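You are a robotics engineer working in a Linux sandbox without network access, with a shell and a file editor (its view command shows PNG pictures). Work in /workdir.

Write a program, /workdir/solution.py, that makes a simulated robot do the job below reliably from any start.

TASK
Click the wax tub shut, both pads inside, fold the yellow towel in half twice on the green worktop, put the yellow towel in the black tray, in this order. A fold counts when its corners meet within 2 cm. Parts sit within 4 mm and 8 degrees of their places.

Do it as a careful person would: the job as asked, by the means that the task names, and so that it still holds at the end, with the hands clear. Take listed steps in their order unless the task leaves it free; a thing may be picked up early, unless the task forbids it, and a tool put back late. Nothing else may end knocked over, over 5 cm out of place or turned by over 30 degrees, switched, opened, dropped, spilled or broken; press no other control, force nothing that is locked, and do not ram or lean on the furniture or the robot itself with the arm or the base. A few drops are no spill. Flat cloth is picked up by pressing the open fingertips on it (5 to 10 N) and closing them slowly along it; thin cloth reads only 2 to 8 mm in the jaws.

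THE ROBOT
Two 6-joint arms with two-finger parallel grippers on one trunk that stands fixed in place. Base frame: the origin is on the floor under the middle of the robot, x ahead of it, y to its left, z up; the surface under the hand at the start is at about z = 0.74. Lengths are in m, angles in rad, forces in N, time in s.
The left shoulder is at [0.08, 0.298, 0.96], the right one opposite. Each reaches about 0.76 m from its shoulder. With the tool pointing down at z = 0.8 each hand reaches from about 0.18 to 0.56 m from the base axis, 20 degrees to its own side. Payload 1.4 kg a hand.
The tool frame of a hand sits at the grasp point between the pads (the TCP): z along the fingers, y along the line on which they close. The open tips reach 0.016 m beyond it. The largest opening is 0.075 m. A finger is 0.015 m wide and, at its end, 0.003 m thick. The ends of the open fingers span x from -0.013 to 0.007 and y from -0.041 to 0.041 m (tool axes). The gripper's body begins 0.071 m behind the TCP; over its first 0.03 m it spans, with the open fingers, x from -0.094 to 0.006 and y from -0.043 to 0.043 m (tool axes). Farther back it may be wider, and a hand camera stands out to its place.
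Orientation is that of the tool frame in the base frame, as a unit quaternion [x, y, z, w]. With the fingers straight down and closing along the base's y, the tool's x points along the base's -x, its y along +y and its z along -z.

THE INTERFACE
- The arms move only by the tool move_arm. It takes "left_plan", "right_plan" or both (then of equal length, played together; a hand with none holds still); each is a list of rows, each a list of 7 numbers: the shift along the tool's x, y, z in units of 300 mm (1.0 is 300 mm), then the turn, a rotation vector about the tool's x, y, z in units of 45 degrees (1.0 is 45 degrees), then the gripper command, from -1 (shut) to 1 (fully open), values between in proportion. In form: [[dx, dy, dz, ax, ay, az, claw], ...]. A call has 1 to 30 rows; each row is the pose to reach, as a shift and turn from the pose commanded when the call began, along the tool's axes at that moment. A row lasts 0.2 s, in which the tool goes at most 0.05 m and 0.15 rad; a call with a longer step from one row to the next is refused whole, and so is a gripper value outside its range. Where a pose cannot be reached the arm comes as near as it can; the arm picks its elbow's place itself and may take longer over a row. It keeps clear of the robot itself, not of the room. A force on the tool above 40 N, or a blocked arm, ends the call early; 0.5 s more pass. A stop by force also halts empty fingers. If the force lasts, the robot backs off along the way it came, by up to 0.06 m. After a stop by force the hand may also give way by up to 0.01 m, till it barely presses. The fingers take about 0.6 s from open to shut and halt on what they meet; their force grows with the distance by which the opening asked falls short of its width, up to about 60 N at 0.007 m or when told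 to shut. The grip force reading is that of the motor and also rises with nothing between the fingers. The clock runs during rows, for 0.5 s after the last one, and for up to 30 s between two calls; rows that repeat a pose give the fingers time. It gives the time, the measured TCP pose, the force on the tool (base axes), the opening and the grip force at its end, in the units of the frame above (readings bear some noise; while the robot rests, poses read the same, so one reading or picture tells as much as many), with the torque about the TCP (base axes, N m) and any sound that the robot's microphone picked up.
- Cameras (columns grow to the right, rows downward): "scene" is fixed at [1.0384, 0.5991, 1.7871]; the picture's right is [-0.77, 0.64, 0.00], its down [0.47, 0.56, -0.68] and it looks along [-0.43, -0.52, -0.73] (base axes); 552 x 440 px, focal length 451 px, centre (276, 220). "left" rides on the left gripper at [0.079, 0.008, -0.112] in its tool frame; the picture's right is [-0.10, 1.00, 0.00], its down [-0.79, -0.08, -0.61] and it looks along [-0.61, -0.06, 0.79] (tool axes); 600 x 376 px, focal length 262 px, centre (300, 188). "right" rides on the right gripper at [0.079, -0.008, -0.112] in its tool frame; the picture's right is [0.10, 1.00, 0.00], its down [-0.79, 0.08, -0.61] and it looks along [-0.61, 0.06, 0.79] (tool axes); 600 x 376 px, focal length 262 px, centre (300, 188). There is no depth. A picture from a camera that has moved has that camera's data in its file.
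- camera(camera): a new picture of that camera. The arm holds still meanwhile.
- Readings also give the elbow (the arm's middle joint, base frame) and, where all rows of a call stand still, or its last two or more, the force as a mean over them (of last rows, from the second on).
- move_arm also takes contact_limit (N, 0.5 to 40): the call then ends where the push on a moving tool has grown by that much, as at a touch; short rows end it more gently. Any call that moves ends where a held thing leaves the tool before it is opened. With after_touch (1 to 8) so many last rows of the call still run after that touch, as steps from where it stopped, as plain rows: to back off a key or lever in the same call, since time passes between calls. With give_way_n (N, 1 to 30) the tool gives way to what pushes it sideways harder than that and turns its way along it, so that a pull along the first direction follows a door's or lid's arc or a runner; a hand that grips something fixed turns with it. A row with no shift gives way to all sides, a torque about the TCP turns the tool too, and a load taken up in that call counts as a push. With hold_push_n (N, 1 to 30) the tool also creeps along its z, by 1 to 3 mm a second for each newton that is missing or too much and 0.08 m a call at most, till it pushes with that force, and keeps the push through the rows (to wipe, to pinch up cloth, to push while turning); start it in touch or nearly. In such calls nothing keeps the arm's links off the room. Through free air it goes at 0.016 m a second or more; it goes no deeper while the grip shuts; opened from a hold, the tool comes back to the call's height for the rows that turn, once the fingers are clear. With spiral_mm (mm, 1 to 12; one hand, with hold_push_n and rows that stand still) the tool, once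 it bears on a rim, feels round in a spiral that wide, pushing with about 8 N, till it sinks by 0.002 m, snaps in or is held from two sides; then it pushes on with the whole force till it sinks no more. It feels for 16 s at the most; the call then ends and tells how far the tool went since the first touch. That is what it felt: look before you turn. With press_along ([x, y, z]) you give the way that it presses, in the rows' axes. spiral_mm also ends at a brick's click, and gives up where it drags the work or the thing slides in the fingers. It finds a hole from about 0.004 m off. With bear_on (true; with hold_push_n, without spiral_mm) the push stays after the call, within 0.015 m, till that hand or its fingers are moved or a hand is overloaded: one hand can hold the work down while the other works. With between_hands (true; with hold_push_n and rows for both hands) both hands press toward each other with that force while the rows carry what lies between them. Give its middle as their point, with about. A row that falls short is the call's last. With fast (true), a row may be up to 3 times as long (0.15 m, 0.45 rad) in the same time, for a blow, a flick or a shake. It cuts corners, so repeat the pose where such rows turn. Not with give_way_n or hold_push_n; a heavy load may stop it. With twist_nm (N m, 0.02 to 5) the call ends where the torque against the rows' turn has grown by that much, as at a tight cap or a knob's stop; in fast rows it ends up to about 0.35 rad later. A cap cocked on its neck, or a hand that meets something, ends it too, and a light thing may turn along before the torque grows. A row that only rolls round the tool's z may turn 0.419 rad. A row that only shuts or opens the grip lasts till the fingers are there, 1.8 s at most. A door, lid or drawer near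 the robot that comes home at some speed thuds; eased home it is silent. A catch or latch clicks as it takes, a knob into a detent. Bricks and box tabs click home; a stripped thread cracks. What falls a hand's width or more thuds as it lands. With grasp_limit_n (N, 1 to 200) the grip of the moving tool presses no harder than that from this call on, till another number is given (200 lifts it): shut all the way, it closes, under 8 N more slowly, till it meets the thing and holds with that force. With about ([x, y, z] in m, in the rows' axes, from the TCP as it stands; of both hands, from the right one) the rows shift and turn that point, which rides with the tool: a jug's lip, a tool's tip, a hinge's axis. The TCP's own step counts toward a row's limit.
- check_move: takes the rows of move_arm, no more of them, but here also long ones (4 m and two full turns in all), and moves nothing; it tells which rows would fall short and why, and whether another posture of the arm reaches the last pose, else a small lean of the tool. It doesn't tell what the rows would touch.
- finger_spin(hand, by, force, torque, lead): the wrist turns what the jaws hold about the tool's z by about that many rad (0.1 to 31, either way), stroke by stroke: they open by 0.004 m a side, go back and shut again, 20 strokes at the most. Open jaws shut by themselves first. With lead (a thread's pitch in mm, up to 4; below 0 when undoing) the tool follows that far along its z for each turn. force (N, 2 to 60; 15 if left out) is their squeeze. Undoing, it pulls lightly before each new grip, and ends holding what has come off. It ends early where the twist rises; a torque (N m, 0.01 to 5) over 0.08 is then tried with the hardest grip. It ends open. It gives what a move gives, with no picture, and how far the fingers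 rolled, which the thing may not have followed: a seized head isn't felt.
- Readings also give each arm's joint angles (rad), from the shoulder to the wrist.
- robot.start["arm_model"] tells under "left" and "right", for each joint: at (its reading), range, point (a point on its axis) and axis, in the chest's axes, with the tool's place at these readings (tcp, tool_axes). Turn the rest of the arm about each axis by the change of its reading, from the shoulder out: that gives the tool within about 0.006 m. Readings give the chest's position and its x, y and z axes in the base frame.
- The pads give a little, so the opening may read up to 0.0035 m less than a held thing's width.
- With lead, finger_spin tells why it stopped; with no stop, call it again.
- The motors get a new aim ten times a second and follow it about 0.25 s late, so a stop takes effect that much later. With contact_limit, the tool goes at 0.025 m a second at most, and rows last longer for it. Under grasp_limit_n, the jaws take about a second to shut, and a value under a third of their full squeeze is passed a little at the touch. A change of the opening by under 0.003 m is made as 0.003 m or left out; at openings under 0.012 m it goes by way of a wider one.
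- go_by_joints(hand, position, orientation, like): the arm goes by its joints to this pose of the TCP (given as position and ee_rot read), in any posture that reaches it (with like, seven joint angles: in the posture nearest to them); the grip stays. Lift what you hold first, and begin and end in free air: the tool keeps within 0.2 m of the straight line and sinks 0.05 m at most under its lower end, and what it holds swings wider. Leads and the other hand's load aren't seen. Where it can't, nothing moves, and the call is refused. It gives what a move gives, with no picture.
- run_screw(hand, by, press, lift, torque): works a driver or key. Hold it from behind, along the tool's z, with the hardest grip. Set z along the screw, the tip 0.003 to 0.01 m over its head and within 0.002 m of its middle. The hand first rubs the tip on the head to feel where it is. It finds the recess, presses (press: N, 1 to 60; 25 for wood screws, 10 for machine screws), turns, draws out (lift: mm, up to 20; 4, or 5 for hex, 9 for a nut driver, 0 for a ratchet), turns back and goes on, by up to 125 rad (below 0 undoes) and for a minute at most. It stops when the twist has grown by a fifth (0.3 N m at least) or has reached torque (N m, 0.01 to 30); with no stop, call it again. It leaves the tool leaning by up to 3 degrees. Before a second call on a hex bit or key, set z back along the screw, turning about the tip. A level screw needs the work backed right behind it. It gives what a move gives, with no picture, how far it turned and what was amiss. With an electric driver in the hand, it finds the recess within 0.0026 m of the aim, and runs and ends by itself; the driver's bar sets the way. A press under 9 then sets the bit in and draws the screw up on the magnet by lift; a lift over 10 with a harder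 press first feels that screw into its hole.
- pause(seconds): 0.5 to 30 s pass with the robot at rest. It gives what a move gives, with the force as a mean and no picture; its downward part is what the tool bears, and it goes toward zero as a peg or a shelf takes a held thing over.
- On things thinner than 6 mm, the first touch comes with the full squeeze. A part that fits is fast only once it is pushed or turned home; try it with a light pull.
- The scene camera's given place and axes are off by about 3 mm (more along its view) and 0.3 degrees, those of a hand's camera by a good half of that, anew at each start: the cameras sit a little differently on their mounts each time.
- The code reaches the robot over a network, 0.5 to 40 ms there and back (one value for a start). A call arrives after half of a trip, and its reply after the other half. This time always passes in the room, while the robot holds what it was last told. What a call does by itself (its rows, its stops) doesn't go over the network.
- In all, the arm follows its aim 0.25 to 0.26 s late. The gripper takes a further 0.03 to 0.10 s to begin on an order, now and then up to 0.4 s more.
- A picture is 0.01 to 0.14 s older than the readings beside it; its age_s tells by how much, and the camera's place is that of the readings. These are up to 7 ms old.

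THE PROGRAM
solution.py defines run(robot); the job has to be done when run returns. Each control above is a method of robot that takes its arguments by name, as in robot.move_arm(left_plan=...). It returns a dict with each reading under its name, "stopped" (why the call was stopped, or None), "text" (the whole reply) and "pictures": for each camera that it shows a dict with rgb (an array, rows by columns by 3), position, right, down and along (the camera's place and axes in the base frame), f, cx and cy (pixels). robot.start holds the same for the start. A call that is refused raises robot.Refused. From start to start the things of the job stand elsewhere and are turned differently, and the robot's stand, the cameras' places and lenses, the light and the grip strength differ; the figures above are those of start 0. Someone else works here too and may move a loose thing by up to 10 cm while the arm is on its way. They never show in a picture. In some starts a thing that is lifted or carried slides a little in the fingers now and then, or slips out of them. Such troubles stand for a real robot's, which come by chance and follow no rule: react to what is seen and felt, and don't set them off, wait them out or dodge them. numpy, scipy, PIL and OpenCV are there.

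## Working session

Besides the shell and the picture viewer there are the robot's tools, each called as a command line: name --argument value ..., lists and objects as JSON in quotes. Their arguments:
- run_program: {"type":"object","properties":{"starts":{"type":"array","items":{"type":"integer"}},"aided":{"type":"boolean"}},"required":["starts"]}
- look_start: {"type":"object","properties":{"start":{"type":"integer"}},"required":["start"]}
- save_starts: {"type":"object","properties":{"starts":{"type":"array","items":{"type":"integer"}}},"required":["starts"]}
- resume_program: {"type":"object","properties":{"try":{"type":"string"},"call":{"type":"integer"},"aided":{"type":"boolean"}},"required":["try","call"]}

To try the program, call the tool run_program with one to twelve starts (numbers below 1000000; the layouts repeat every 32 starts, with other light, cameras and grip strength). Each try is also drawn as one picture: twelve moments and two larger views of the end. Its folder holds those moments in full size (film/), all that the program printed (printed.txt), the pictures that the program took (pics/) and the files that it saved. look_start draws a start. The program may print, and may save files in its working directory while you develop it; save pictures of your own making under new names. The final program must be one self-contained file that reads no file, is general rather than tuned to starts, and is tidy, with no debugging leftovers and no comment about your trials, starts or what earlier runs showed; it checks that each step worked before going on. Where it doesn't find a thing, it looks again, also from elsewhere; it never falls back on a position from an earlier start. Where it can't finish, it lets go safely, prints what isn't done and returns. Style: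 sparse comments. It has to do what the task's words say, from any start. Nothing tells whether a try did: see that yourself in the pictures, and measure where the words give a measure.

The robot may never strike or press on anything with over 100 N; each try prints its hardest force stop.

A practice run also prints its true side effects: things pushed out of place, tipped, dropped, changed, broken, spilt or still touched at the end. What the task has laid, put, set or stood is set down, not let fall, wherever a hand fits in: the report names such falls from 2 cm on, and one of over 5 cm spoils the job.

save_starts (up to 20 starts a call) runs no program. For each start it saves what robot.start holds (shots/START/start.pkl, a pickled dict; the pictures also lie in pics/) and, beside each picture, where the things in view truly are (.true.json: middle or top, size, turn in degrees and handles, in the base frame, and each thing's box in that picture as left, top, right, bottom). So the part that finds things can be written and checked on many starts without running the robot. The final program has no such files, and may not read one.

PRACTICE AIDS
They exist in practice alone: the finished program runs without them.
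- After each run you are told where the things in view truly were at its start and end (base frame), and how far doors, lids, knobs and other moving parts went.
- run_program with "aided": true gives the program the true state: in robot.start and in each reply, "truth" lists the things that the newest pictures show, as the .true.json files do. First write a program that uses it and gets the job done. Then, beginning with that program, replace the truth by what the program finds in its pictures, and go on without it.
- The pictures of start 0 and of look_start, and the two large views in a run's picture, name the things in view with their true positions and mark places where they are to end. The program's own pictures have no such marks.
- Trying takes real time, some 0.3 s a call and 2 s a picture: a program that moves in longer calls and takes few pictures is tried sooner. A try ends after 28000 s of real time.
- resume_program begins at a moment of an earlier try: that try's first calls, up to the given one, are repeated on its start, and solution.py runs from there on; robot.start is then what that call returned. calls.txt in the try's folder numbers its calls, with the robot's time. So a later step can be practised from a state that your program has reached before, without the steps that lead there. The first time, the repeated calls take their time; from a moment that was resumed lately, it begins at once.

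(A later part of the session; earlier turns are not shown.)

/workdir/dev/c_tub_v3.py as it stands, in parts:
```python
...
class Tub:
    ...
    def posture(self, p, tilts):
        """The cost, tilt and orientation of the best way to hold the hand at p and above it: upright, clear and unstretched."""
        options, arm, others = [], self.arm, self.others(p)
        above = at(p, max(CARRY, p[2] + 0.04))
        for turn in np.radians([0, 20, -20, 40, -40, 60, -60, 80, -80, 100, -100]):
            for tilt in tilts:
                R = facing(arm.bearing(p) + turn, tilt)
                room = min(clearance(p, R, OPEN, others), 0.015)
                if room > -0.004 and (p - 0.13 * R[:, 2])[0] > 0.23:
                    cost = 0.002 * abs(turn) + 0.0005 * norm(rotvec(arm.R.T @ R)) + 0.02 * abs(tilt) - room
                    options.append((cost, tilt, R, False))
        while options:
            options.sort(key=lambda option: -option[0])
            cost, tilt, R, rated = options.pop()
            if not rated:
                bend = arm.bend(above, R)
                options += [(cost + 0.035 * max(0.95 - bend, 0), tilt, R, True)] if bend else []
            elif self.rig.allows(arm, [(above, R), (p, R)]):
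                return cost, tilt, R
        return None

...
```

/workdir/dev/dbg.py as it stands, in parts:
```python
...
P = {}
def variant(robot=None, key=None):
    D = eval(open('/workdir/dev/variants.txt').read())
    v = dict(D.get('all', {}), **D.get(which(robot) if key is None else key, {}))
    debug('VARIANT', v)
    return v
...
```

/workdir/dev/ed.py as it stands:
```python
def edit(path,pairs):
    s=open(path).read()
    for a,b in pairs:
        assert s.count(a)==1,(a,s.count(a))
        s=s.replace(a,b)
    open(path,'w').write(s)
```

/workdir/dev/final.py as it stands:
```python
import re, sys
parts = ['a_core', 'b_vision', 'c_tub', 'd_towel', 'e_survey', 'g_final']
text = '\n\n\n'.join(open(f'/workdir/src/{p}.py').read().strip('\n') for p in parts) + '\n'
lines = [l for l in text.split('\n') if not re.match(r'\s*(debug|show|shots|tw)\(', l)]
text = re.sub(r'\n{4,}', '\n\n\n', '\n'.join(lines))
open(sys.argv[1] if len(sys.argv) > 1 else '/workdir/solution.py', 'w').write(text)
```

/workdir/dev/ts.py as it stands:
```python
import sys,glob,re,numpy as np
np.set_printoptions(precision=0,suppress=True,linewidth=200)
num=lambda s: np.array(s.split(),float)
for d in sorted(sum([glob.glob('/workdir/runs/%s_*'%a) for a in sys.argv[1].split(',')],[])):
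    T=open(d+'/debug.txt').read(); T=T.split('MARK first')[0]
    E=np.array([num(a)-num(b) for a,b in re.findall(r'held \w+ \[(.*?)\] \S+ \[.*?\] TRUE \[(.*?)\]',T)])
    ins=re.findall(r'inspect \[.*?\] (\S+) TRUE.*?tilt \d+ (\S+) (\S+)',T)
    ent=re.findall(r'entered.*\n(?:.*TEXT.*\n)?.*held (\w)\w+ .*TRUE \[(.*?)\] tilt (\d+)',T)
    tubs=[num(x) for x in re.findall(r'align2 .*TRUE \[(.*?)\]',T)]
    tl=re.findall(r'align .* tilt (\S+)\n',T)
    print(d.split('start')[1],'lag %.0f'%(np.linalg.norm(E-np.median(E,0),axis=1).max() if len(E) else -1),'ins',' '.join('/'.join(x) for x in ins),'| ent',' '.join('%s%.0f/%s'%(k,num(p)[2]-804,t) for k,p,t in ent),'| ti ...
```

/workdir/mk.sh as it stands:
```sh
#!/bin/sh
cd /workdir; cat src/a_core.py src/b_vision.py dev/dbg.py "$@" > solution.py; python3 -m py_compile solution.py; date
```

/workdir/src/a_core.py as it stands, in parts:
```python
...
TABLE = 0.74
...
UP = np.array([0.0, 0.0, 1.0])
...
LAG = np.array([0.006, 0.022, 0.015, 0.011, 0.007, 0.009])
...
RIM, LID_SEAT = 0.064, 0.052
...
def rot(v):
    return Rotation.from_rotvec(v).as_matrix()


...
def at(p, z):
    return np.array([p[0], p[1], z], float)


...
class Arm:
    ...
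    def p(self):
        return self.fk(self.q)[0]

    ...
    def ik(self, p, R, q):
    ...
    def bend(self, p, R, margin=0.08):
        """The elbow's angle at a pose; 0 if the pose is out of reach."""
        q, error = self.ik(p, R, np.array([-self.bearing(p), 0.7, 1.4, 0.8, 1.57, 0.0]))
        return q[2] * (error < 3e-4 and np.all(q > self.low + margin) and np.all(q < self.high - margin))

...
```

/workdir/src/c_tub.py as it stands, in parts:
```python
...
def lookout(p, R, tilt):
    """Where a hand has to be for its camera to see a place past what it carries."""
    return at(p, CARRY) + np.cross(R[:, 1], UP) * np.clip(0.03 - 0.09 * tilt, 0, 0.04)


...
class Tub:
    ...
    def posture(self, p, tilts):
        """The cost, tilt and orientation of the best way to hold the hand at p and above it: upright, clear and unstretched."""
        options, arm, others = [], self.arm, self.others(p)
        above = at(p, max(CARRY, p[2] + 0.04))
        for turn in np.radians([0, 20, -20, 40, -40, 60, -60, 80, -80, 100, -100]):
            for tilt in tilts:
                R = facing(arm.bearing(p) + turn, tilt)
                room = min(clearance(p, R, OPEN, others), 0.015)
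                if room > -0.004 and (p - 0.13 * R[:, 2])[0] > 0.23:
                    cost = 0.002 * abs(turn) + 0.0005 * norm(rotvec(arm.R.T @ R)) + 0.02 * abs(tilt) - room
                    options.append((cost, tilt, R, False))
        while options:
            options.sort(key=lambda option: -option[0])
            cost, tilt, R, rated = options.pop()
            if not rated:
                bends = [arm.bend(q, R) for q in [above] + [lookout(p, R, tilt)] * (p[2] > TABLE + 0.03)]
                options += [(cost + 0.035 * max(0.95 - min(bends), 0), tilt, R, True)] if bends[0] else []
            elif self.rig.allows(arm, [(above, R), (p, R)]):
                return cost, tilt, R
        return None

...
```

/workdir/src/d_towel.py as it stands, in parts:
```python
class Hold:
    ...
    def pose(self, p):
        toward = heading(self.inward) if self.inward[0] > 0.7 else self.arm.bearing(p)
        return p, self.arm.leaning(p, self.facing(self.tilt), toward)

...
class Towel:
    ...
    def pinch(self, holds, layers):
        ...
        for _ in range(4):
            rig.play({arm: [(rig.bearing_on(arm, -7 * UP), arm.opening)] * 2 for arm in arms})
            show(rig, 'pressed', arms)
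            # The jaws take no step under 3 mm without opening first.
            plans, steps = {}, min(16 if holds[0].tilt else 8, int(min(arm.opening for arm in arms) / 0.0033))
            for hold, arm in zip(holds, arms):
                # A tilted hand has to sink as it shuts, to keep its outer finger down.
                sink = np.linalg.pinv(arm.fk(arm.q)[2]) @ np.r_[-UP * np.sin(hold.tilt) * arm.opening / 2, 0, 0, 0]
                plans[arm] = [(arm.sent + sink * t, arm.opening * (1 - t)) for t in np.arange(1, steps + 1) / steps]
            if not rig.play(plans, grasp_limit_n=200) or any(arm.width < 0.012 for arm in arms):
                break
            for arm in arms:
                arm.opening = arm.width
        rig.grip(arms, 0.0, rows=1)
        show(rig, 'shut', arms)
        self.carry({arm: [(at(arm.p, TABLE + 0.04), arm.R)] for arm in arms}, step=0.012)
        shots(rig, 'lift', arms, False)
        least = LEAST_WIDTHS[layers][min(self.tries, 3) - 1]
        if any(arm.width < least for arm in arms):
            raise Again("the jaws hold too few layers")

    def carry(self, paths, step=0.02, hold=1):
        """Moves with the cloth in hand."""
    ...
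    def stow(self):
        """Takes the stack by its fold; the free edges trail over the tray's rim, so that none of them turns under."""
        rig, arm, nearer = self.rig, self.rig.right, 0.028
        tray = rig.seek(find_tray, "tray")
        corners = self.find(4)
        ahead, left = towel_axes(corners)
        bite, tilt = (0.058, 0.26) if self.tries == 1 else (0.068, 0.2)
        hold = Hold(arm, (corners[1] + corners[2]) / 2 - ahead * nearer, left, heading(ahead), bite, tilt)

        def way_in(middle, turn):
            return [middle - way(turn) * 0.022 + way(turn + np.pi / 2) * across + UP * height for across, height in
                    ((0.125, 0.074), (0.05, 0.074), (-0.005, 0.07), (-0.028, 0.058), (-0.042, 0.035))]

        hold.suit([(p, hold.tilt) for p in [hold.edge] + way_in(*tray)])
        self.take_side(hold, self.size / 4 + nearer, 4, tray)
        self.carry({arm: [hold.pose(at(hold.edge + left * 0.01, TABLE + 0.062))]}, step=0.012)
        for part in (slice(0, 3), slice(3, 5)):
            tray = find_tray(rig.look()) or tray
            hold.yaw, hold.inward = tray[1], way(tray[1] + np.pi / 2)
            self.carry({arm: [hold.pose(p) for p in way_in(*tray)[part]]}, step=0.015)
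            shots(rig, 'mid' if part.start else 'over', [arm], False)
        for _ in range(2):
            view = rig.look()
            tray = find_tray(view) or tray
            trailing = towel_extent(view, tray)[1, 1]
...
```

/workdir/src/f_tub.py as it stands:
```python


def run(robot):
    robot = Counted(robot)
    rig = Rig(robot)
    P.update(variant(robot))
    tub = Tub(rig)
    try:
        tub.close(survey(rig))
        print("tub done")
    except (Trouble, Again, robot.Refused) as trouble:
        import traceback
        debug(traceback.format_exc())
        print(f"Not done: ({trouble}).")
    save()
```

```bash
cd /workdir && rm -rf runs/116_* && python3 - <<'E'
exec(open('dev/ed.py').read())
edit('src/c_tub.py',[("""                bends = [arm.bend(q, R) for q in [above] + [lookout(p, R, tilt)] * (p[2] > TABLE + 0.03)]
                options += [(cost + 0.035 * max(0.95 - min(bends), 0), tilt, R, True)] if bends[0] else []
""","""                bend = arm.bend(above, R)
                least = min(bend, arm.bend(lookout(p, R, tilt), R)) if p[2] > TABLE + RIM / 2 else bend
                options += [(cost + 0.035 * max(0.95 - least, 0), tilt, R, True)] if bend else []
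""")])
E
./mk.sh src/c_tub.py src/d_towel.py src/e_survey.py src/f_tub.py
```

```text
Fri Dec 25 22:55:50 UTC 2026
```

run_program --starts '[376]' --aided true

```text
start 376: the program ran to its end; ended at 143 s after 157 calls; force stops 0; side effects: none; picture: runs/117_start376/film.png
truly, at the start (base frame, m): wax tub middle [0.499, 0.211, 0.772], turned -107.0 degrees; wax pad middle [0.4, 0.306, 0.748], turned -57.0 degrees; wax pad middle [0.279, 0.285, 0.748], turned 52.0 degrees; tub lid middle [0.35, 0.464, 0.747], turned 10.0 degrees; yellow towel middle [0.448, -0.032, 0.744], its own corners [[0.251, 0.113, 0.744], [0.293, -0.227, 0.743], [0.647, -0.186, 0.745], [0.601, 0.167, 0.744]], 98% lying open; green worktop top [0.552, -0.05, 0.74], turned -90.0 degrees; black tray top [0.41, -0.4, 0.744], turned -90.0 degrees
truly, at the end (base frame, m): wax tub middle [0.499, 0.21, 0.772], turned -107.0 degrees; tub lid middle [0.499, 0.21, 0.799], turned 8.0 degrees; yellow towel middle [0.448, -0.032, 0.744], its own corners [[0.251, 0.113, 0.744], [0.293, -0.227, 0.743], [0.647, -0.186, 0.745], [0.601, 0.167, 0.744]], 98% lying open; green worktop top [0.552, -0.05, 0.74], turned -90.0 degrees; black tray top [0.41, -0.4, 0.744], turned -90.0 degrees; black tray middle [0.41, -0.4, 0.76], turned -90.0 degrees
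tub done
```

run_program --starts '[408,440,360,356,358,393,394,395,396,397,398,399]' --aided true

```text
start 408: the program ran to its end; ended at 150 s after 157 calls; force stops 0; side effects: none; picture: runs/118_start408/film.png
truly, at the start (base frame, m): wax tub middle [0.499, 0.211, 0.772], turned -107.0 degrees; wax pad middle [0.4, 0.306, 0.748], turned -57.0 degrees; wax pad middle [0.279, 0.285, 0.748], turned 52.0 degrees; tub lid middle [0.35, 0.464, 0.747], turned 10.0 degrees; yellow towel middle [0.448, -0.032, 0.744], its own corners [[0.251, 0.113, 0.744], [0.293, -0.227, 0.743], [0.647, -0.186, 0.745], [0.601, 0.167, 0.744]], 98% lying open; green worktop top [0.552, -0.05, 0.74], turned -90.0 degrees; black tray top [0.41, -0.4, 0.744], turned -90.0 degrees; black tray middle [0.41, -0.4, 0.76], turned -90.0 degrees
truly, at the end (base frame, m): wax tub middle [0.497, 0.21, 0.772], turned -107.0 degrees; tub lid middle [0.497, 0.21, 0.799], turned 7.0 degrees; yellow towel middle [0.448, -0.032, 0.744], its own corners [[0.251, 0.113, 0.744], [0.293, -0.227, 0.743], [0.647, -0.186, 0.745], [0.601, 0.167, 0.744]], 98% lying open; green worktop top [0.552, -0.05, 0.74], turned -90.0 degrees; black tray top [0.41, -0.4, 0.744], turned -90.0 degrees; black tray middle [0.41, -0.4, 0.76], turned -90.0 degrees
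tub done

start 440: the program ran to its end; ended at 156 s after 165 calls; force stops 0; side effects: none; picture: runs/118_start440/film.png
truly, at the start (base frame, m): wax tub middle [0.499, 0.211, 0.772], turned -107.0 degrees; wax pad middle [0.4, 0.306, 0.748], turned -57.0 degrees; wax pad middle [0.279, 0.285, 0.748], turned 52.0 degrees; tub lid middle [0.35, 0.464, 0.747], turned 10.0 degrees; yellow towel middle [0.448, -0.032, 0.744], its own corners [[0.25, 0.113, 0.744], [0.293, -0.227, 0.743], [0.647, -0.186, 0.745], [0.601, 0.167, 0.744]], 98% lying open; green worktop top [0.552, -0.05, 0.74], turned -90.0 degrees; black tray top [0.41, -0.4, 0.744], turned -90.0 degrees
truly, at the end (base frame, m): wax tub middle [0.499, 0.211, 0.772], turned -107.0 degrees; tub lid middle [0.499, 0.211, 0.799], turned 28.0 degrees; yellow towel middle [0.448, -0.032, 0.744], its own corners [[0.25, 0.113, 0.744], [0.293, -0.227, 0.743], [0.647, -0.186, 0.745], [0.601, 0.167, 0.744]], 98% lying open; green worktop top [0.552, -0.05, 0.74], turned -90.0 degrees; black tray top [0.41, -0.4, 0.744], turned -90.0 degrees; black tray middle [0.41, -0.4, 0.76], turned -90.0 degrees
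tub done

start 360: the program ran to its end; ended at 155 s after 136 calls; force stops 0; side effects: none; picture: runs/118_start360/film.png
truly, at the start (base frame, m): wax tub middle [0.557, 0.339, 0.772], turned 72.0 degrees; wax pad middle [0.404, 0.113, 0.748], turned 67.0 degrees; wax pad middle [0.491, 0.164, 0.748], turned -9.0 degrees; tub lid middle [0.35, 0.249, 0.747], turned 66.0 degrees; yellow towel middle [0.513, -0.146, 0.744], its own corners [[0.32, 0.005, 0.744], [0.352, -0.336, 0.743], [0.708, -0.306, 0.745], [0.672, 0.048, 0.744]], 97% lying open; green worktop top [0.602, -0.15, 0.74], turned -90.0 degrees; black tray top [0.46, -0.5, 0.744], turned -90.0 degrees; red tray middle [0.36, 0.76, 0.753], turned -90.0 degrees
truly, at the end (base frame, m): wax tub middle [0.557, 0.34, 0.772], turned 71.0 degrees; tub lid middle [0.557, 0.34, 0.799], turned -17.0 degrees; yellow towel middle [0.513, -0.146, 0.744], its own corners [[0.32, 0.005, 0.744], [0.352, -0.336, 0.743], [0.708, -0.306, 0.745], [0.672, 0.048, 0.744]], 97% lying open; green worktop top [0.602, -0.15, 0.74], turned -90.0 degrees; black tray top [0.46, -0.5, 0.744], turned -90.0 degrees; black tray middle [0.46, -0.5, 0.76], turned -90.0 degrees
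tub done

start 356: the program ran to its end; ended at 173 s after 161 calls; force stops 0; side effects: none; picture: runs/118_start356/film.png
truly, at the start (base frame, m): wax tub middle [0.419, 0.174, 0.772], turned 169.0 degrees; wax pad middle [0.602, 0.212, 0.748], turned 180.0 degrees; wax pad middle [0.515, 0.113, 0.748], turned 36.0 degrees; tub lid middle [0.298, 0.3, 0.747], turned 16.0 degrees; yellow towel middle [0.476, -0.146, 0.744], its own corners [[0.281, 0.003, 0.744], [0.318, -0.339, 0.743], [0.673, -0.303, 0.745], [0.632, 0.05, 0.744]], 98% lying open; green worktop top [0.602, -0.15, 0.74], turned -90.0 degrees; black tray top [0.46, -0.5, 0.744], turned -90.0 degrees; red tray middle [0.36, 0.76, 0.753], turned -90.0 degrees
truly, at the end (base frame, m): wax tub middle [0.422, 0.173, 0.772], turned 170.0 degrees; tub lid middle [0.422, 0.173, 0.799], turned -3.0 degrees; yellow towel middle [0.476, -0.146, 0.744], its own corners [[0.281, 0.003, 0.744], [0.318, -0.339, 0.743], [0.673, -0.303, 0.745], [0.632, 0.05, 0.744]], 98% lying open; green worktop top [0.602, -0.15, 0.74], turned -90.0 degrees; black tray top [0.46, -0.5, 0.744], turned -90.0 degrees; black tray middle [0.46, -0.5, 0.76], turned -90.0 degrees
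tub done

start 358: the program ran to its end; ended at 184 s after 165 calls; force stops 0; side effects: none; picture: runs/118_start358/film.png
truly, at the start (base frame, m): wax tub middle [0.393, 0.368, 0.772], turned -162.0 degrees; wax pad middle [0.691, 0.274, 0.748], turned 167.0 degrees; wax pad middle [0.41, 0.271, 0.748], turned 81.0 degrees; tub lid middle [0.443, 0.183, 0.747], turned 58.0 degrees; yellow towel middle [0.58, -0.044, 0.744], its own corners [[0.381, 0.1, 0.744], [0.426, -0.241, 0.743], [0.781, -0.197, 0.745], [0.731, 0.156, 0.744]], 98% lying open; green worktop top [0.652, -0.05, 0.74], turned -90.0 degrees; black tray top [0.51, -0.4, 0.744], turned -90.0 degrees
truly, at the end (base frame, m): wax tub middle [0.395, 0.372, 0.772], turned -163.0 degrees; tub lid middle [0.395, 0.372, 0.799], turned 88.0 degrees; yellow towel middle [0.58, -0.044, 0.744], its own corners [[0.381, 0.1, 0.744], [0.426, -0.241, 0.743], [0.781, -0.197, 0.745], [0.731, 0.156, 0.744]], 98% lying open; green worktop top [0.652, -0.05, 0.74], turned -90.0 degrees; black tray top [0.51, -0.4, 0.744], turned -90.0 degrees; black tray middle [0.51, -0.4, 0.76], turned -90.0 degrees
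tub done

start 393: the program ran to its end; ended at 167 s after 178 calls; force stops 0; side effects: none; picture: runs/118_start393/film.png
truly, at the start (base frame, m): wax tub middle [0.337, 0.311, 0.772], turned 58.0 degrees; wax pad middle [0.194, 0.422, 0.748], turned -1.0 degrees; wax pad middle [0.479, 0.297, 0.748], turned -117.0 degrees; tub lid middle [0.306, 0.437, 0.747], turned -92.0 degrees; yellow towel middle [0.501, 0.014, 0.744], its own corners [[0.3, 0.155, 0.744], [0.351, -0.185, 0.743], [0.704, -0.135, 0.745], [0.649, 0.216, 0.744]], 97% lying open; green worktop top [0.502, 0.0, 0.74], turned -90.0 degrees; black tray top [0.36, -0.35, 0.744], turned -90.0 degrees
truly, at the end (base frame, m): wax tub middle [0.336, 0.31, 0.772], turned 58.0 degrees; tub lid middle [0.336, 0.31, 0.799], turned -120.0 degrees; yellow towel middle [0.501, 0.014, 0.744], its own corners [[0.3, 0.155, 0.744], [0.351, -0.185, 0.743], [0.704, -0.135, 0.745], [0.649, 0.216, 0.744]], 97% lying open; green worktop top [0.502, 0.0, 0.74], turned -90.0 degrees; black tray top [0.36, -0.35, 0.744], turned -90.0 degrees; black tray middle [0.36, -0.35, 0.76], turned -90.0 degrees
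tub done

start 394: the program ran to its end; ended at 201 s after 227 calls; force stops 0; side effects: none; picture: runs/118_start394/film.png
truly, at the start (base frame, m): wax tub middle [0.26, 0.135, 0.772], turned 89.0 degrees; wax pad middle [0.366, 0.168, 0.748], turned 50.0 degrees; wax pad middle [0.507, 0.201, 0.748], turned -69.0 degrees; tub lid middle [0.209, 0.361, 0.747], turned -91.0 degrees; yellow towel middle [0.499, -0.065, 0.744], its own corners [[0.315, 0.097, 0.744], [0.327, -0.246, 0.743], [0.684, -0.236, 0.745], [0.669, 0.119, 0.744]], 98% lying open; green worktop top [0.502, -0.1, 0.74], turned -90.0 degrees; black tray top [0.36, -0.45, 0.744], turned -90.0 degrees
truly, at the end (base frame, m): wax tub middle [0.259, 0.136, 0.772], turned 89.0 degrees; tub lid middle [0.259, 0.136, 0.799], turned -155.0 degrees; yellow towel middle [0.499, -0.065, 0.744], its own corners [[0.315, 0.097, 0.744], [0.327, -0.246, 0.743], [0.684, -0.236, 0.745], [0.669, 0.119, 0.744]], 98% lying open; green worktop top [0.502, -0.1, 0.74], turned -90.0 degrees; black tray top [0.36, -0.45, 0.744], turned -90.0 degrees; black tray middle [0.36, -0.45, 0.76], turned -90.0 degrees
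tub done

start 395: the program ran to its end; ended at 159 s after 168 calls; force stops 0; side effects: none; picture: runs/118_start395/film.png
truly, at the start (base frame, m): wax tub middle [0.314, 0.168, 0.772], turned -32.0 degrees; wax pad middle [0.527, 0.285, 0.748], turned -125.0 degrees; wax pad middle [0.435, 0.248, 0.748], turned 85.0 degrees; tub lid middle [0.469, 0.447, 0.747], turned 31.0 degrees; yellow towel middle [0.502, -0.023, 0.744], its own corners [[0.306, 0.124, 0.744], [0.345, -0.217, 0.743], [0.7, -0.179, 0.745], [0.656, 0.174, 0.744]], 98% lying open; green worktop top [0.552, -0.05, 0.74], turned -90.0 degrees; black tray top [0.41, -0.4, 0.744], turned -90.0 degrees; black tray middle [0.41, -0.4, 0.76], turned -90.0 degrees
truly, at the end (base frame, m): wax tub middle [0.31, 0.171, 0.772], turned -32.0 degrees; tub lid middle [0.31, 0.171, 0.799], turned -16.0 degrees; yellow towel middle [0.502, -0.023, 0.744], its own corners [[0.306, 0.124, 0.744], [0.345, -0.217, 0.743], [0.7, -0.179, 0.745], [0.656, 0.174, 0.744]], 98% lying open; green worktop top [0.552, -0.05, 0.74], turned -90.0 degrees; black tray top [0.41, -0.4, 0.744], turned -90.0 degrees; black tray middle [0.41, -0.4, 0.76], turned -90.0 degrees
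tub done

start 396: the program ran to its end; ended at 153 s after 172 calls; force stops 0; side effects: none; picture: runs/118_start396/film.png
truly, at the start (base frame, m): wax tub middle [0.291, 0.423, 0.772], turned 179.0 degrees; wax pad middle [0.339, 0.567, 0.748], turned 116.0 degrees; wax pad middle [0.33, 0.327, 0.748], turned -132.0 degrees; tub lid middle [0.546, 0.355, 0.747], turned 164.0 degrees; yellow towel middle [0.479, 0.054, 0.744], its own corners [[0.289, 0.209, 0.744], [0.315, -0.134, 0.743], [0.671, -0.109, 0.745], [0.641, 0.245, 0.744]], 98% lying open; green worktop top [0.552, 0.05, 0.74], turned -90.0 degrees; black tray top [0.41, -0.3, 0.744], turned -90.0 degrees; black tray middle [0.41, -0.3, 0.76], turned -90.0 degrees
truly, at the end (base frame, m): wax tub middle [0.292, 0.424, 0.772], turned 179.0 degrees; tub lid middle [0.292, 0.424, 0.799], turned 84.0 degrees; yellow towel middle [0.479, 0.054, 0.744], its own corners [[0.289, 0.209, 0.744], [0.315, -0.134, 0.743], [0.671, -0.109, 0.745], [0.641, 0.245, 0.744]], 98% lying open; green worktop top [0.552, 0.05, 0.74], turned -90.0 degrees; black tray top [0.41, -0.3, 0.744], turned -90.0 degrees; black tray middle [0.41, -0.3, 0.76], turned -90.0 degrees
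tub done

start 397: the program ran to its end; ended at 149 s after 155 calls; force stops 0; side effects: none; picture: runs/118_start397/film.png
truly, at the start (base frame, m): wax tub middle [0.321, 0.298, 0.772], turned 103.0 degrees; wax pad middle [0.533, 0.477, 0.748], turned 91.0 degrees; wax pad middle [0.515, 0.34, 0.748], turned 45.0 degrees; tub lid middle [0.343, 0.492, 0.747], turned -7.0 degrees; yellow towel middle [0.552, 0.073, 0.744], its own corners [[0.38, 0.248, 0.744], [0.368, -0.095, 0.743], [0.725, -0.111, 0.745], [0.734, 0.245, 0.744]], 98% lying open; green worktop top [0.602, 0.05, 0.74], turned -90.0 degrees; black tray top [0.46, -0.3, 0.744], turned -90.0 degrees; black tray middle [0.46, -0.3, 0.76], turned -90.0 degrees
truly, at the end (base frame, m): wax tub middle [0.32, 0.299, 0.772], turned 103.0 degrees; tub lid middle [0.32, 0.299, 0.799], turned -41.0 degrees; yellow towel middle [0.552, 0.073, 0.744], its own corners [[0.38, 0.248, 0.744], [0.368, -0.095, 0.743], [0.725, -0.111, 0.745], [0.734, 0.245, 0.744]], 98% lying open; green worktop top [0.602, 0.05, 0.74], turned -90.0 degrees; black tray top [0.46, -0.3, 0.744], turned -90.0 degrees; black tray middle [0.46, -0.3, 0.76], turned -90.0 degrees
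tub done

start 398: the program ran to its end; ended at 137 s after 140 calls; force stops 0; side effects: none; picture: runs/118_start398/film.png
truly, at the start (base frame, m): wax tub middle [0.494, 0.207, 0.772], turned 133.0 degrees; wax pad middle [0.29, 0.193, 0.748], turned 155.0 degrees; wax pad middle [0.461, 0.355, 0.748], turned -132.0 degrees; tub lid middle [0.321, 0.313, 0.747], turned 43.0 degrees; yellow towel middle [0.458, -0.081, 0.744], its own corners [[0.256, 0.058, 0.744], [0.31, -0.281, 0.743], [0.663, -0.228, 0.745], [0.604, 0.123, 0.744]], 98% lying open; green worktop top [0.552, -0.1, 0.74], turned -90.0 degrees; black tray top [0.41, -0.45, 0.744], turned -90.0 degrees
truly, at the end (base frame, m): wax tub middle [0.493, 0.207, 0.772], turned 133.0 degrees; tub lid middle [0.493, 0.207, 0.799], turned 108.0 degrees; yellow towel middle [0.458, -0.081, 0.744], its own corners [[0.256, 0.058, 0.744], [0.31, -0.281, 0.743], [0.663, -0.228, 0.745], [0.604, 0.123, 0.744]], 98% lying open; green worktop top [0.552, -0.1, 0.74], turned -90.0 degrees; black tray top [0.41, -0.45, 0.744], turned -90.0 degrees; black tray middle [0.41, -0.45, 0.76], turned -90.0 degrees
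tub done

start 399: the program ran to its end; ended at 149 s after 176 calls; force stops 0; side effects: none; picture: runs/118_start399/film.png
truly, at the start (base frame, m): wax tub middle [0.274, 0.189, 0.772], turned -72.0 degrees; wax pad middle [0.563, 0.268, 0.748], turned 122.0 degrees; wax pad middle [0.241, 0.109, 0.748], turned -9.0 degrees; tub lid middle [0.316, 0.079, 0.747], turned -176.0 degrees; yellow towel middle [0.492, -0.143, 0.744], its own corners [[0.287, -0.008, 0.744], [0.347, -0.346, 0.743], [0.699, -0.286, 0.745], [0.634, 0.064, 0.744]], 98% lying open; green worktop top [0.502, -0.15, 0.74], turned -90.0 degrees; black tray top [0.36, -0.5, 0.744], turned -90.0 degrees; black tray middle [0.36, -0.5, 0.76], turned -90.0 degrees
truly, at the end (base frame, m): wax tub middle [0.267, 0.19, 0.772], turned -73.0 degrees; tub lid middle [0.267, 0.19, 0.799], turned -162.0 degrees; yellow towel middle [0.492, -0.143, 0.744], its own corners [[0.287, -0.008, 0.744], [0.347, -0.346, 0.743], [0.699, -0.286, 0.745], [0.634, 0.064, 0.744]], 98% lying open; green worktop top [0.502, -0.15, 0.74], turned -90.0 degrees; black tray top [0.36, -0.5, 0.744], turned -90.0 degrees; black tray middle [0.36, -0.5, 0.76], turned -90.0 degrees
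tub done
```

```bash
cd /workdir && python3 dev/ts.py 117,118
```

```text
376 lag 6 ins 0.96/0.0/1.0 1.0/49.0/0.95 0.83/63.0/0.97 | ent p-3/1 p-3/2 l-12/1 | tilt 0 0 0 | press 14 shut [('51.', '0.95')] 
356 lag 5 ins 1.0/0.0/1.0 0.99/47.0/0.95 0.99/43.0/0.95 0.94/63.0/0.97 | ent p-5/1 p-5/1 l-12/1 | tilt 0 0 0 | press - shut [('51.4', '0.99')] ['the pad needs another grip']
358 lag 4 ins 0.99/0.0/1.0 0.95/47.0/0.94 0.94/47.0/0.96 0.98/65.0/0.97 | ent p-6/2 p-6/1 l-9/1 | tilt 0 0 0 | press 14 shut [('52.1', '0.99')] ['the pad needs another grip']
360 lag 3 ins 0.95/0.0/1.0 1.0/45.0/0.96 0.87/65.0/0.97 | ent p-4/0 p-5/1 l-11/2 | tilt 0 0 0 | press 14 shut [('52.3', '0.92')] 
393 lag 7 ins 0.98/0.0/1.0 0.97/47.0/0.95 0.96/47.0/0.94 0.99/65.0/0.97 | ent p-5/2 p-4/1 l-12/2 | tilt 0 0 0 | press 14 shut [('53.2', '0.97')] ['the pad needs another grip']
394 lag 4 ins 0.99/0.0/1.0 0.99/45.0/0.96 0.99/45.0/0.96 0.99/65.0/0.97 0.99/65.0/0.97 | ent p-3/2 p-4/178 l-10/2 | tilt 0 0 0 | press 14 shut [('52.1', '0.95')] ['stopped in row 12 (left hand): t', 'the pad has slipped', 'the lid needs another grip']
395 lag 3 ins 0.86/0.0/1.0 0.93/47.0/0.95 0.93/63.0/0.96 | ent p-8/3 p-7/3 l-12/2 | tilt 0 0 0 | press 14 shut [('53.9', '0.99')] 
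396 lag 5 ins 0.99/0.0/1.0 0.99/49.0/0.94 0.97/65.0/0.97 | ent p-6/3 p-9/3 l-8/1 | tilt 0 0 0 | press 14 shut [('53.1', '0.95')] 
397 lag 2 ins 0.99/0.0/1.0 0.99/47.0/0.95 0.95/65.0/0.97 | ent p-3/1 p-4/1 l-9/1 | tilt 0 0 0 | press 14 shut [('52.4', '0.98')] 
398 lag 2 ins 0.99/0.0/1.0 1.0/43.0/0.96 0.88/63.0/0.97 | ent p-4/1 p-5/1 l-9/1 | tilt 0 0 0 | press 8 shut [('51.9', '0.98')] 
399 lag 4 ins 0.9/0.0/1.0 0.98/45.0/0.95 0.94/65.0/0.97 | ent p-7/3 p-10/5 l-11/2 | tilt 0 0 0 | press 14 shut [('53.9', '0.92')] 
408 lag 5 ins 0.99/0.0/1.0 0.99/47.0/0.95 0.81/63.0/0.97 | ent p-3/2 p-3/1 l-12/2 | tilt 0 0 0 | press 14 shut [('51.5', '0.99')] 
440 lag 6 ins 0.88/0.0/1.0 0.95/47.0/0.95 0.73/67.0/0.98 | ent p-4/1 p-4/1 p-3/1 l-11/1 | tilt 0 0 0 0 | press 14 shut [('53.3', '0.87')] 
```

```bash
cd /workdir && python3 dev/d2.py 109,115 2>&1 | cut -c1-130; python3 dev/st.py 105,106,109,115; python3 dev/gw.py 103,105,106,109,115
```

```text
 334  -2   3   4  15  15 -91  -3  -7   4  -1   7  -2   0   4  -5   9   0 16 
 335  -4  -0  -7  17  18 -92 -12  -6   6   2  13 -11   1   6  -5  16   0 18 
 336  -4  -1   3  13  13 -90  -2  -4   1  -9  10   1   5   2  -9  13   8 5 
 337  -5  -4   3  10  10 -84   6   3  -2 -11  11   8  13   1 -11  17   8 12 
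 338  -1   2  -1  10  10 -87  -2  -5  12   4  12  -2   1  13   2  15   0 15 
 339  -6   1   6  11  13 -85  -2 -11   2  -1  11  -4  -4   6  -3   9   4 11 
 340  -3   0  11  15  18 -90   0 -11   2  -5  13   0  -2   7  -7  14   0 12 
 341  -2  -1  -2  10  10 -90  -6  -4   3  -7  10  -4   1   6  -6  13   4 16 
 342  -6  -0   1  11  11 -92  -5  -6   9  -0  10  -1   4   6  -7  14   8 13 AGAIN
 343  -8   2  -0  12  12 -96  -6  -7   5  -5  10  -1   5   5  -9  15   8 17 
 344  -3   2  -1  11  11 -89  -8  -7   3  -5  10  -7  -2   6  -6  13   4 12 
 345  -6   3   3  12  12 -92  -7  -8   7  -3  10   2   5   2 -10  14   0 12 
 355  -3   3  -3  16  16 -92 -12 -10  10   4  16 -11  -6  11  -1  16   0 17 
 356  -3   2   1   8   8 -91  -8  -9   6  -4  10  -6  -2   8  -5  14   0 8 
 357  -6   3   2  14  14 -96  -8  -9   2  -3  10  -5   1   5  -6  13   8 13 
 358  -2  -1   1   7   7 -88  -6  -9  -1 -13  16  -9  -1  -5 -20  21   4 6 AGAIN
 359  -3   1  -0  12  12 -85  -6  -7   5  -2   8  -6  -3   8  -3  11   0 16 
/workdir/runs/115_start360 incomplete
 371  -9   2  -1  11  11 -95  -7 -10   4   0  10  -7  -3   6  -2   9   4 6 
 376 -20   4  -3  13  20 -92 -10  -6   6  -0  21  -7   2   2  -9  22   4 9 AGAIN
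 378 -10   4   4  11  11 -91  -8 -11   4  -7  13  -5   0   4 -11  16  16 20 AGAIN
 380  -7  -0  -0   8   8 -99 -11  -9  12  -1  16  -8  -2   7  -7  15   4 24 
 382 -13   6  -0  16  16 -94 -12 -11   5   1  13 -10  -5   4  -2  11   8 16 
 386  -5   1   8  15  17 -89   2  -8  -5  -6  10   0   0  -5 -19  22   0 8 AGAIN
       a  ya   b  yb  m1 tip exB exC eyB eyC  m2 sxB sxC syB syC  mS pitch
      -6   1   1  12  13 -91  -6  -7   4  -3  12  -4   0   5  -7  14   4
     4.1 2.1 3.7 2.6 3.4 3.7 4.5 3.0 4.1 4.3 3.0 4.5 4.0 4.0 5.0 3.5 4.1
all 47
    lift y ABC mean [ 0.1  0.  -0.3] sd [0.6 0.5 1.3]  x mean [-0.  -0.1 -0. ] sd [0.7 1.2 1.3]
    over y ABC mean [-0.3  1.  -2. ] sd [3.3 3.6 3.7]  x mean [1.  2.  7.4] sd [1.8 2.5 2.8]
    mid y ABC mean [-0.4 -0.4 -0.2] sd [0.7 0.7 0.8]  x mean [ 0.  -0.5  0. ] sd [0.5 0.6 0.9]
    stowed y ABC mean [ 0.  -0.1 -0.8] sd [0.5 0.5 0.7]  x mean [-0.   0.1  0.1] sd [0.3 0.4 0.4]
    total [-0.5  0.5 -3.4] [3.3 3.7 4.2]
single 36
    lift y ABC mean [0.1 0.  0.1] sd [0.6 0.4 0.7]  x mean [0.1 0.2 0.3] sd [0.6 1.1 0.9]
    over y ABC mean [ 0.2  1.3 -1.6] sd [2.3 2.7 3.2]  x mean [1.1 2.4 7.2] sd [1.8 2.2 2.5]
    mid y ABC mean [-0.3 -0.3 -0. ] sd [0.7 0.7 0.7]  x mean [-0.  -0.5  0.2] sd [0.5 0.6 0.7]
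    stowed y ABC mean [ 0.1 -0.  -0.8] sd [0.5 0.4 0.8]  x mean [-0.1  0.1  0.1] sd [0.2 0.4 0.3]
    total [-0.   1.  -2.4] [2.3 2.5 3.2]
retry 11
    lift y ABC mean [ 0.1  0.  -1.7] sd [0.7 0.6 1.8]  x mean [-0.5 -1.1 -1. ] sd [0.9 1.2 1.9]
    over y ABC mean [-1.9 -0.1 -3.5] sd [5.1 5.6 4.9]  x mean [0.9 0.8 8.2] sd [1.6 2.7 3.5]
    mid y ABC mean [-0.5 -0.8 -0.9] sd [0.7 0.6 0.9]  x mean [ 0.2 -0.5 -0.5] sd [0.6 0.7 1.1]
    stowed y ABC mean [ 0.  -0.2 -0.6] sd [0.  0.6 0.5]  x mean [0.  0.3 0.1] sd [0.4 0.4 0.7]
    total [-2.2 -1.1 -6.7] [5.1 5.9 5.2]
w>=13 23
    lift y ABC mean [-0. -0.  0.] sd [0.6 0.5 0.8]  x mean [0.1 0.2 0.4] sd [0.6 0.6 0.8]
    over y ABC mean [ 0.9  2.  -0.6] sd [1.7 2.6 2.7]  x mean [1.1 1.8 6.6] sd [1.7 2.4 2.6]
    mid y ABC mean [-0.3 -0.3  0. ] sd [0.7 0.7 0.7]  x mean [-0.  -0.4  0.2] sd [0.5 0.5 0.8]
    stowed y ABC mean [ 0.  0. -1.] sd [0.5 0.5 0.9]  x mean [-0.1  0.   0. ] sd [0.3 0.4 0.4]
    total [ 0.6  1.8 -1.5] [1.8 2.4 2.7]
w<13 13
    lift y ABC mean [0.3 0.1 0.2] sd [0.6 0.3 0.5]  x mean [0.2 0.2 0. ] sd [0.5 1.5 1. ]
    over y ABC mean [-1.1  0.2 -3.4] sd [2.5 2.4 3.1]  x mean [1.2 3.3 8.1] sd [2.  1.5 2.2]
    mid y ABC mean [-0.4 -0.4 -0.1] sd [0.6 0.7 0.6]  x mean [ 0.  -0.5  0.2] sd [0.4 0.6 0.5]
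    stowed y ABC mean [ 0.2 -0.2 -0.6] sd [0.5 0.4 0.6]  x mean [0.  0.2 0.1] sd [0.  0.4 0.3]
    total [-1.1 -0.2 -3.9] [2.6 2.2 3.6]
59
w          mean 12.5 sd 1.6 corr 1.00
length     mean 181.9 sd 5.3 corr -0.24
top        mean 32.2 sd 1.7 corr -0.08
dy         mean 23.7 sd 0.8 corr 0.06
dx         mean -2.8 sd 0.8 corr 0.14
zp         mean 6.9 sd 1.8 corr 0.21
zp-z2      mean 5.1 sd 0.5 corr 0.03
dzs        mean 1.0 sd 1.4 corr -0.50
dys        mean 10.4 sd 1.3 corr 0.43
dxs        mean -1.7 sd 1.1 corr 0.39
Fp         mean 10.1 sd 0.9 corr 0.16
Fs         mean 4.6 sd 0.8 corr -0.13
cornerdist mean 175.9 sd 3.9 corr 0.06
Dmove      mean -12.8 sd 2.9 corr 0.24
npress     mean 1.1 sd 0.3 corr -0.04
ex         mean 423.1 sd 22.2 corr 0.00
ey         mean -181.5 sd 59.7 corr -0.01
```

```bash
cd /workdir && cp src/a_core.py dev/a_core_v4.py && cp src/c_tub.py dev/c_tub_v4.py && cp src/d_towel.py dev/d_towel_v4.py && cp src/b_vision.py dev/b_vision_v4.py && python3 dev/final.py dev/final_v3.py && python3 - <<'E'
exec(open('dev/ed.py').read())
edit('src/d_towel.py',[("""                plans[arm] = [(arm.sent + sink * t, arm.opening * (1 - t)) for t in np.arange(1, steps + 1) / steps]
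""","""                plans[arm] = [(arm.sent + sink * t, arm.opening * (1 - t)) for t in np.arange(1, steps + 1) / steps]
                if layers == 4 and P.get('roll'):
                    roll, q, plans[arm] = P['roll'], arm.q, []
                    for t in np.arange(1, steps + 1) / steps:
                        drop = (np.sin(hold.tilt) - np.sin(hold.tilt + roll * t) * (1 - t)) * arm.opening / 2
                        q = arm.ik(arm.p - UP * drop, rot(np.cross(hold.inward, UP) * roll * t) @ arm.R, q)[0]
                        lead = np.clip(q - arm.q, -LAG, LAG) * [1, 0, 0, 1, 1, 1]
                        plans[arm].append((arm.sent + q - arm.q + lead, arm.opening * (1 - t)))
"""),
("bite, tilt = (0.058, 0.26) if self.tries == 1 else (0.068, 0.2)","bite, tilt = P.get('stow', (0.058, 0.26)) if self.tries == 1 else (0.068, 0.2)"),
("""        self.carry({arm: [hold.pose(at(hold.edge + left * 0.01, TABLE + 0.062))]}, step=0.012)
""","""        hold.tilt = P.get('carry', hold.tilt)
        self.carry({arm: [hold.pose(at(hold.edge + left * 0.01, TABLE + 0.062))]}, step=0.012)
""")])
v={'all':dict(notub=1)}
for i,l in enumerate(range(16,28)):
    v[l]=[dict(stow=(0.058,0.45)),dict(stow=(0.05,0.55),carry=0.4),dict(roll=0.3,carry=0.4)][i%3]
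open('dev/variants.txt','w').write(repr(v))
E
./mk.sh src/c_tub.py src/d_towel.py src/e_survey.py src/f_main.py
```

```text
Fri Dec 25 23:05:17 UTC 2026
```

run_program --starts '[402]' --aided true

```text
start 402: the program ran to its end; ended at 196 s after 161 calls; force stops 0; side effects: none; picture: runs/119_start402/film.png
truly, at the start (base frame, m): wax tub middle [0.49, 0.23, 0.772], turned 114.0 degrees; wax pad middle [0.279, 0.173, 0.748], turned 61.0 degrees; wax pad middle [0.478, 0.42, 0.748], turned 56.0 degrees; tub lid middle [0.282, 0.287, 0.747], turned -72.0 degrees; yellow towel middle [0.465, -0.098, 0.744], its own corners [[0.271, 0.052, 0.744], [0.305, -0.29, 0.743], [0.661, -0.257, 0.745], [0.622, 0.097, 0.744]], 98% lying open; green worktop top [0.552, -0.1, 0.74], turned -90.0 degrees; black tray top [0.41, -0.45, 0.744], turned -90.0 degrees
truly, at the end (base frame, m): wax tub middle [0.49, 0.23, 0.772], turned 114.0 degrees; wax pad middle [0.279, 0.173, 0.748], turned 61.0 degrees; wax pad middle [0.478, 0.42, 0.748], turned 56.0 degrees; tub lid middle [0.282, 0.287, 0.747], turned -72.0 degrees; yellow towel middle [0.416, -0.458, 0.756], its own corners [[0.492, -0.361, 0.753], [0.487, -0.354, 0.76], [0.494, -0.369, 0.765], [0.492, -0.365, 0.747]], 26% lying open; green worktop top [0.552, -0.1, 0.74], turned -90.0 degrees; black tray top [0.41, -0.45, 0.744], turned -90.0 degrees; black tray middle [0.41, -0.45, 0.76], turned -90.0 degrees
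```

```bash
cd /workdir && sed -n '/MARK stow/,$p' runs/119_start402/debug.txt | grep -v TEXT | cut -c1-200; grep VARIANT runs/119_start402/debug.txt
```

```text
 122.4 MARK stow 103
 125.0 find [[330.8, -67.9], [345.9, -238.6], [546.4, -216.5], [513.7, -36.2]] [-6.7 23.7  5.2  7.5]
 125.0    TOWEL  [[507, -46, 749], [502, -40, 755], [499, -47, 761], [504, -51, 743]] 0.774 0.26
 125.0 room 86.3
 128.8 approach right [ 418.4 -231.3  756. ] [ 412.8 -232.2  756. ]
 131.2 approach right [ 412.8 -232.2  756. ] [ 412.8 -231.9  756. ]
 136.2 pressed | r tip [ 407.3 -208.8  746.4] F [ 1.8  0.1 10.5] w 64.3 g 0
 140.9 shut | r tip [ 401.3 -203.   746.3] F [-1.2 -0.2  4.5] w 11.1 g 58
 142.2 lift | r tip [ 403.4 -203.   778.1] F [-0.5  0.  -1.8] w 10.7 g 58
 143.4    TOWEL lift [[504, -61, 749], [499, -55, 755], [497, -66, 761], [501, -66, 743]] 0.813 0.23
 143.4 AGAIN the jaws hold too few layers
 155.1 find [[330.9, -87.6], [342.9, -256.4], [535.2, -236.7], [511.3, -49.9]] [-8.7 15.2 10.3  6.2]
 155.1    TOWEL  [[504, -61, 749], [499, -55, 755], [498, -66, 761], [501, -67, 743]] 0.779 0.25
 155.1 room 68.3
 158.8 approach right [ 411.2 -249.4  756. ] [ 406.6 -245.5  756. ]
 161.3 approach right [ 406.6 -245.5  756. ] [ 406.9 -246.7  756. ]
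 166.2 pressed | r tip [ 400.9 -218.   744.9] F [1.1 0.8 9.8] w 74.5 g 0
 171.4 shut | r tip [ 396.7 -212.4  745.1] F [ 1.2 -0.5  4.7] w 12.4 g 52
 172.8 lift | r tip [ 396.9 -213.8  777.1] F [-0.2  0.4 -2. ] w 12.1 g 52
 174.0    TOWEL lift [[496, -82, 749], [490, -77, 756], [490, -89, 761], [495, -87, 744]] 0.819 0.22
 179.6 over | r tip [ 386.4 -447.9  808.6] F [-3.2  3.1 -0.3] w 12.1 g 51
 180.8    TOWEL over [[496, -346, 753], [492, -339, 759], [498, -354, 765], [496, -351, 747]] 0.851 0.19
 182.7 mid | r tip [ 387.  -488.   774.4] F [-3.5  3.4 -0.3] w 12.1 g 51
 183.9    TOWEL mid [[492, -360, 753], [487, -354, 760], [493, -368, 765], [492, -365, 748]] 0.816 0.22
 183.9 trailing 93.4
 193.1 STOWED | r tip [ 385.9 -488.2  878.7] F [-0.3  0.4 -1.8] w 40.1 g 0
 194.3    TOWEL STOWED [[492, -361, 753], [487, -354, 760], [494, -369, 765], [492, -365, 747]] 0.773 0.26
 196.1 stowed [[-82.8, -97.5], [110.2, 91.9]]
   0.0 VARIANT {'notub': 1, 'roll': 0.3, 'carry': 0.4}
```

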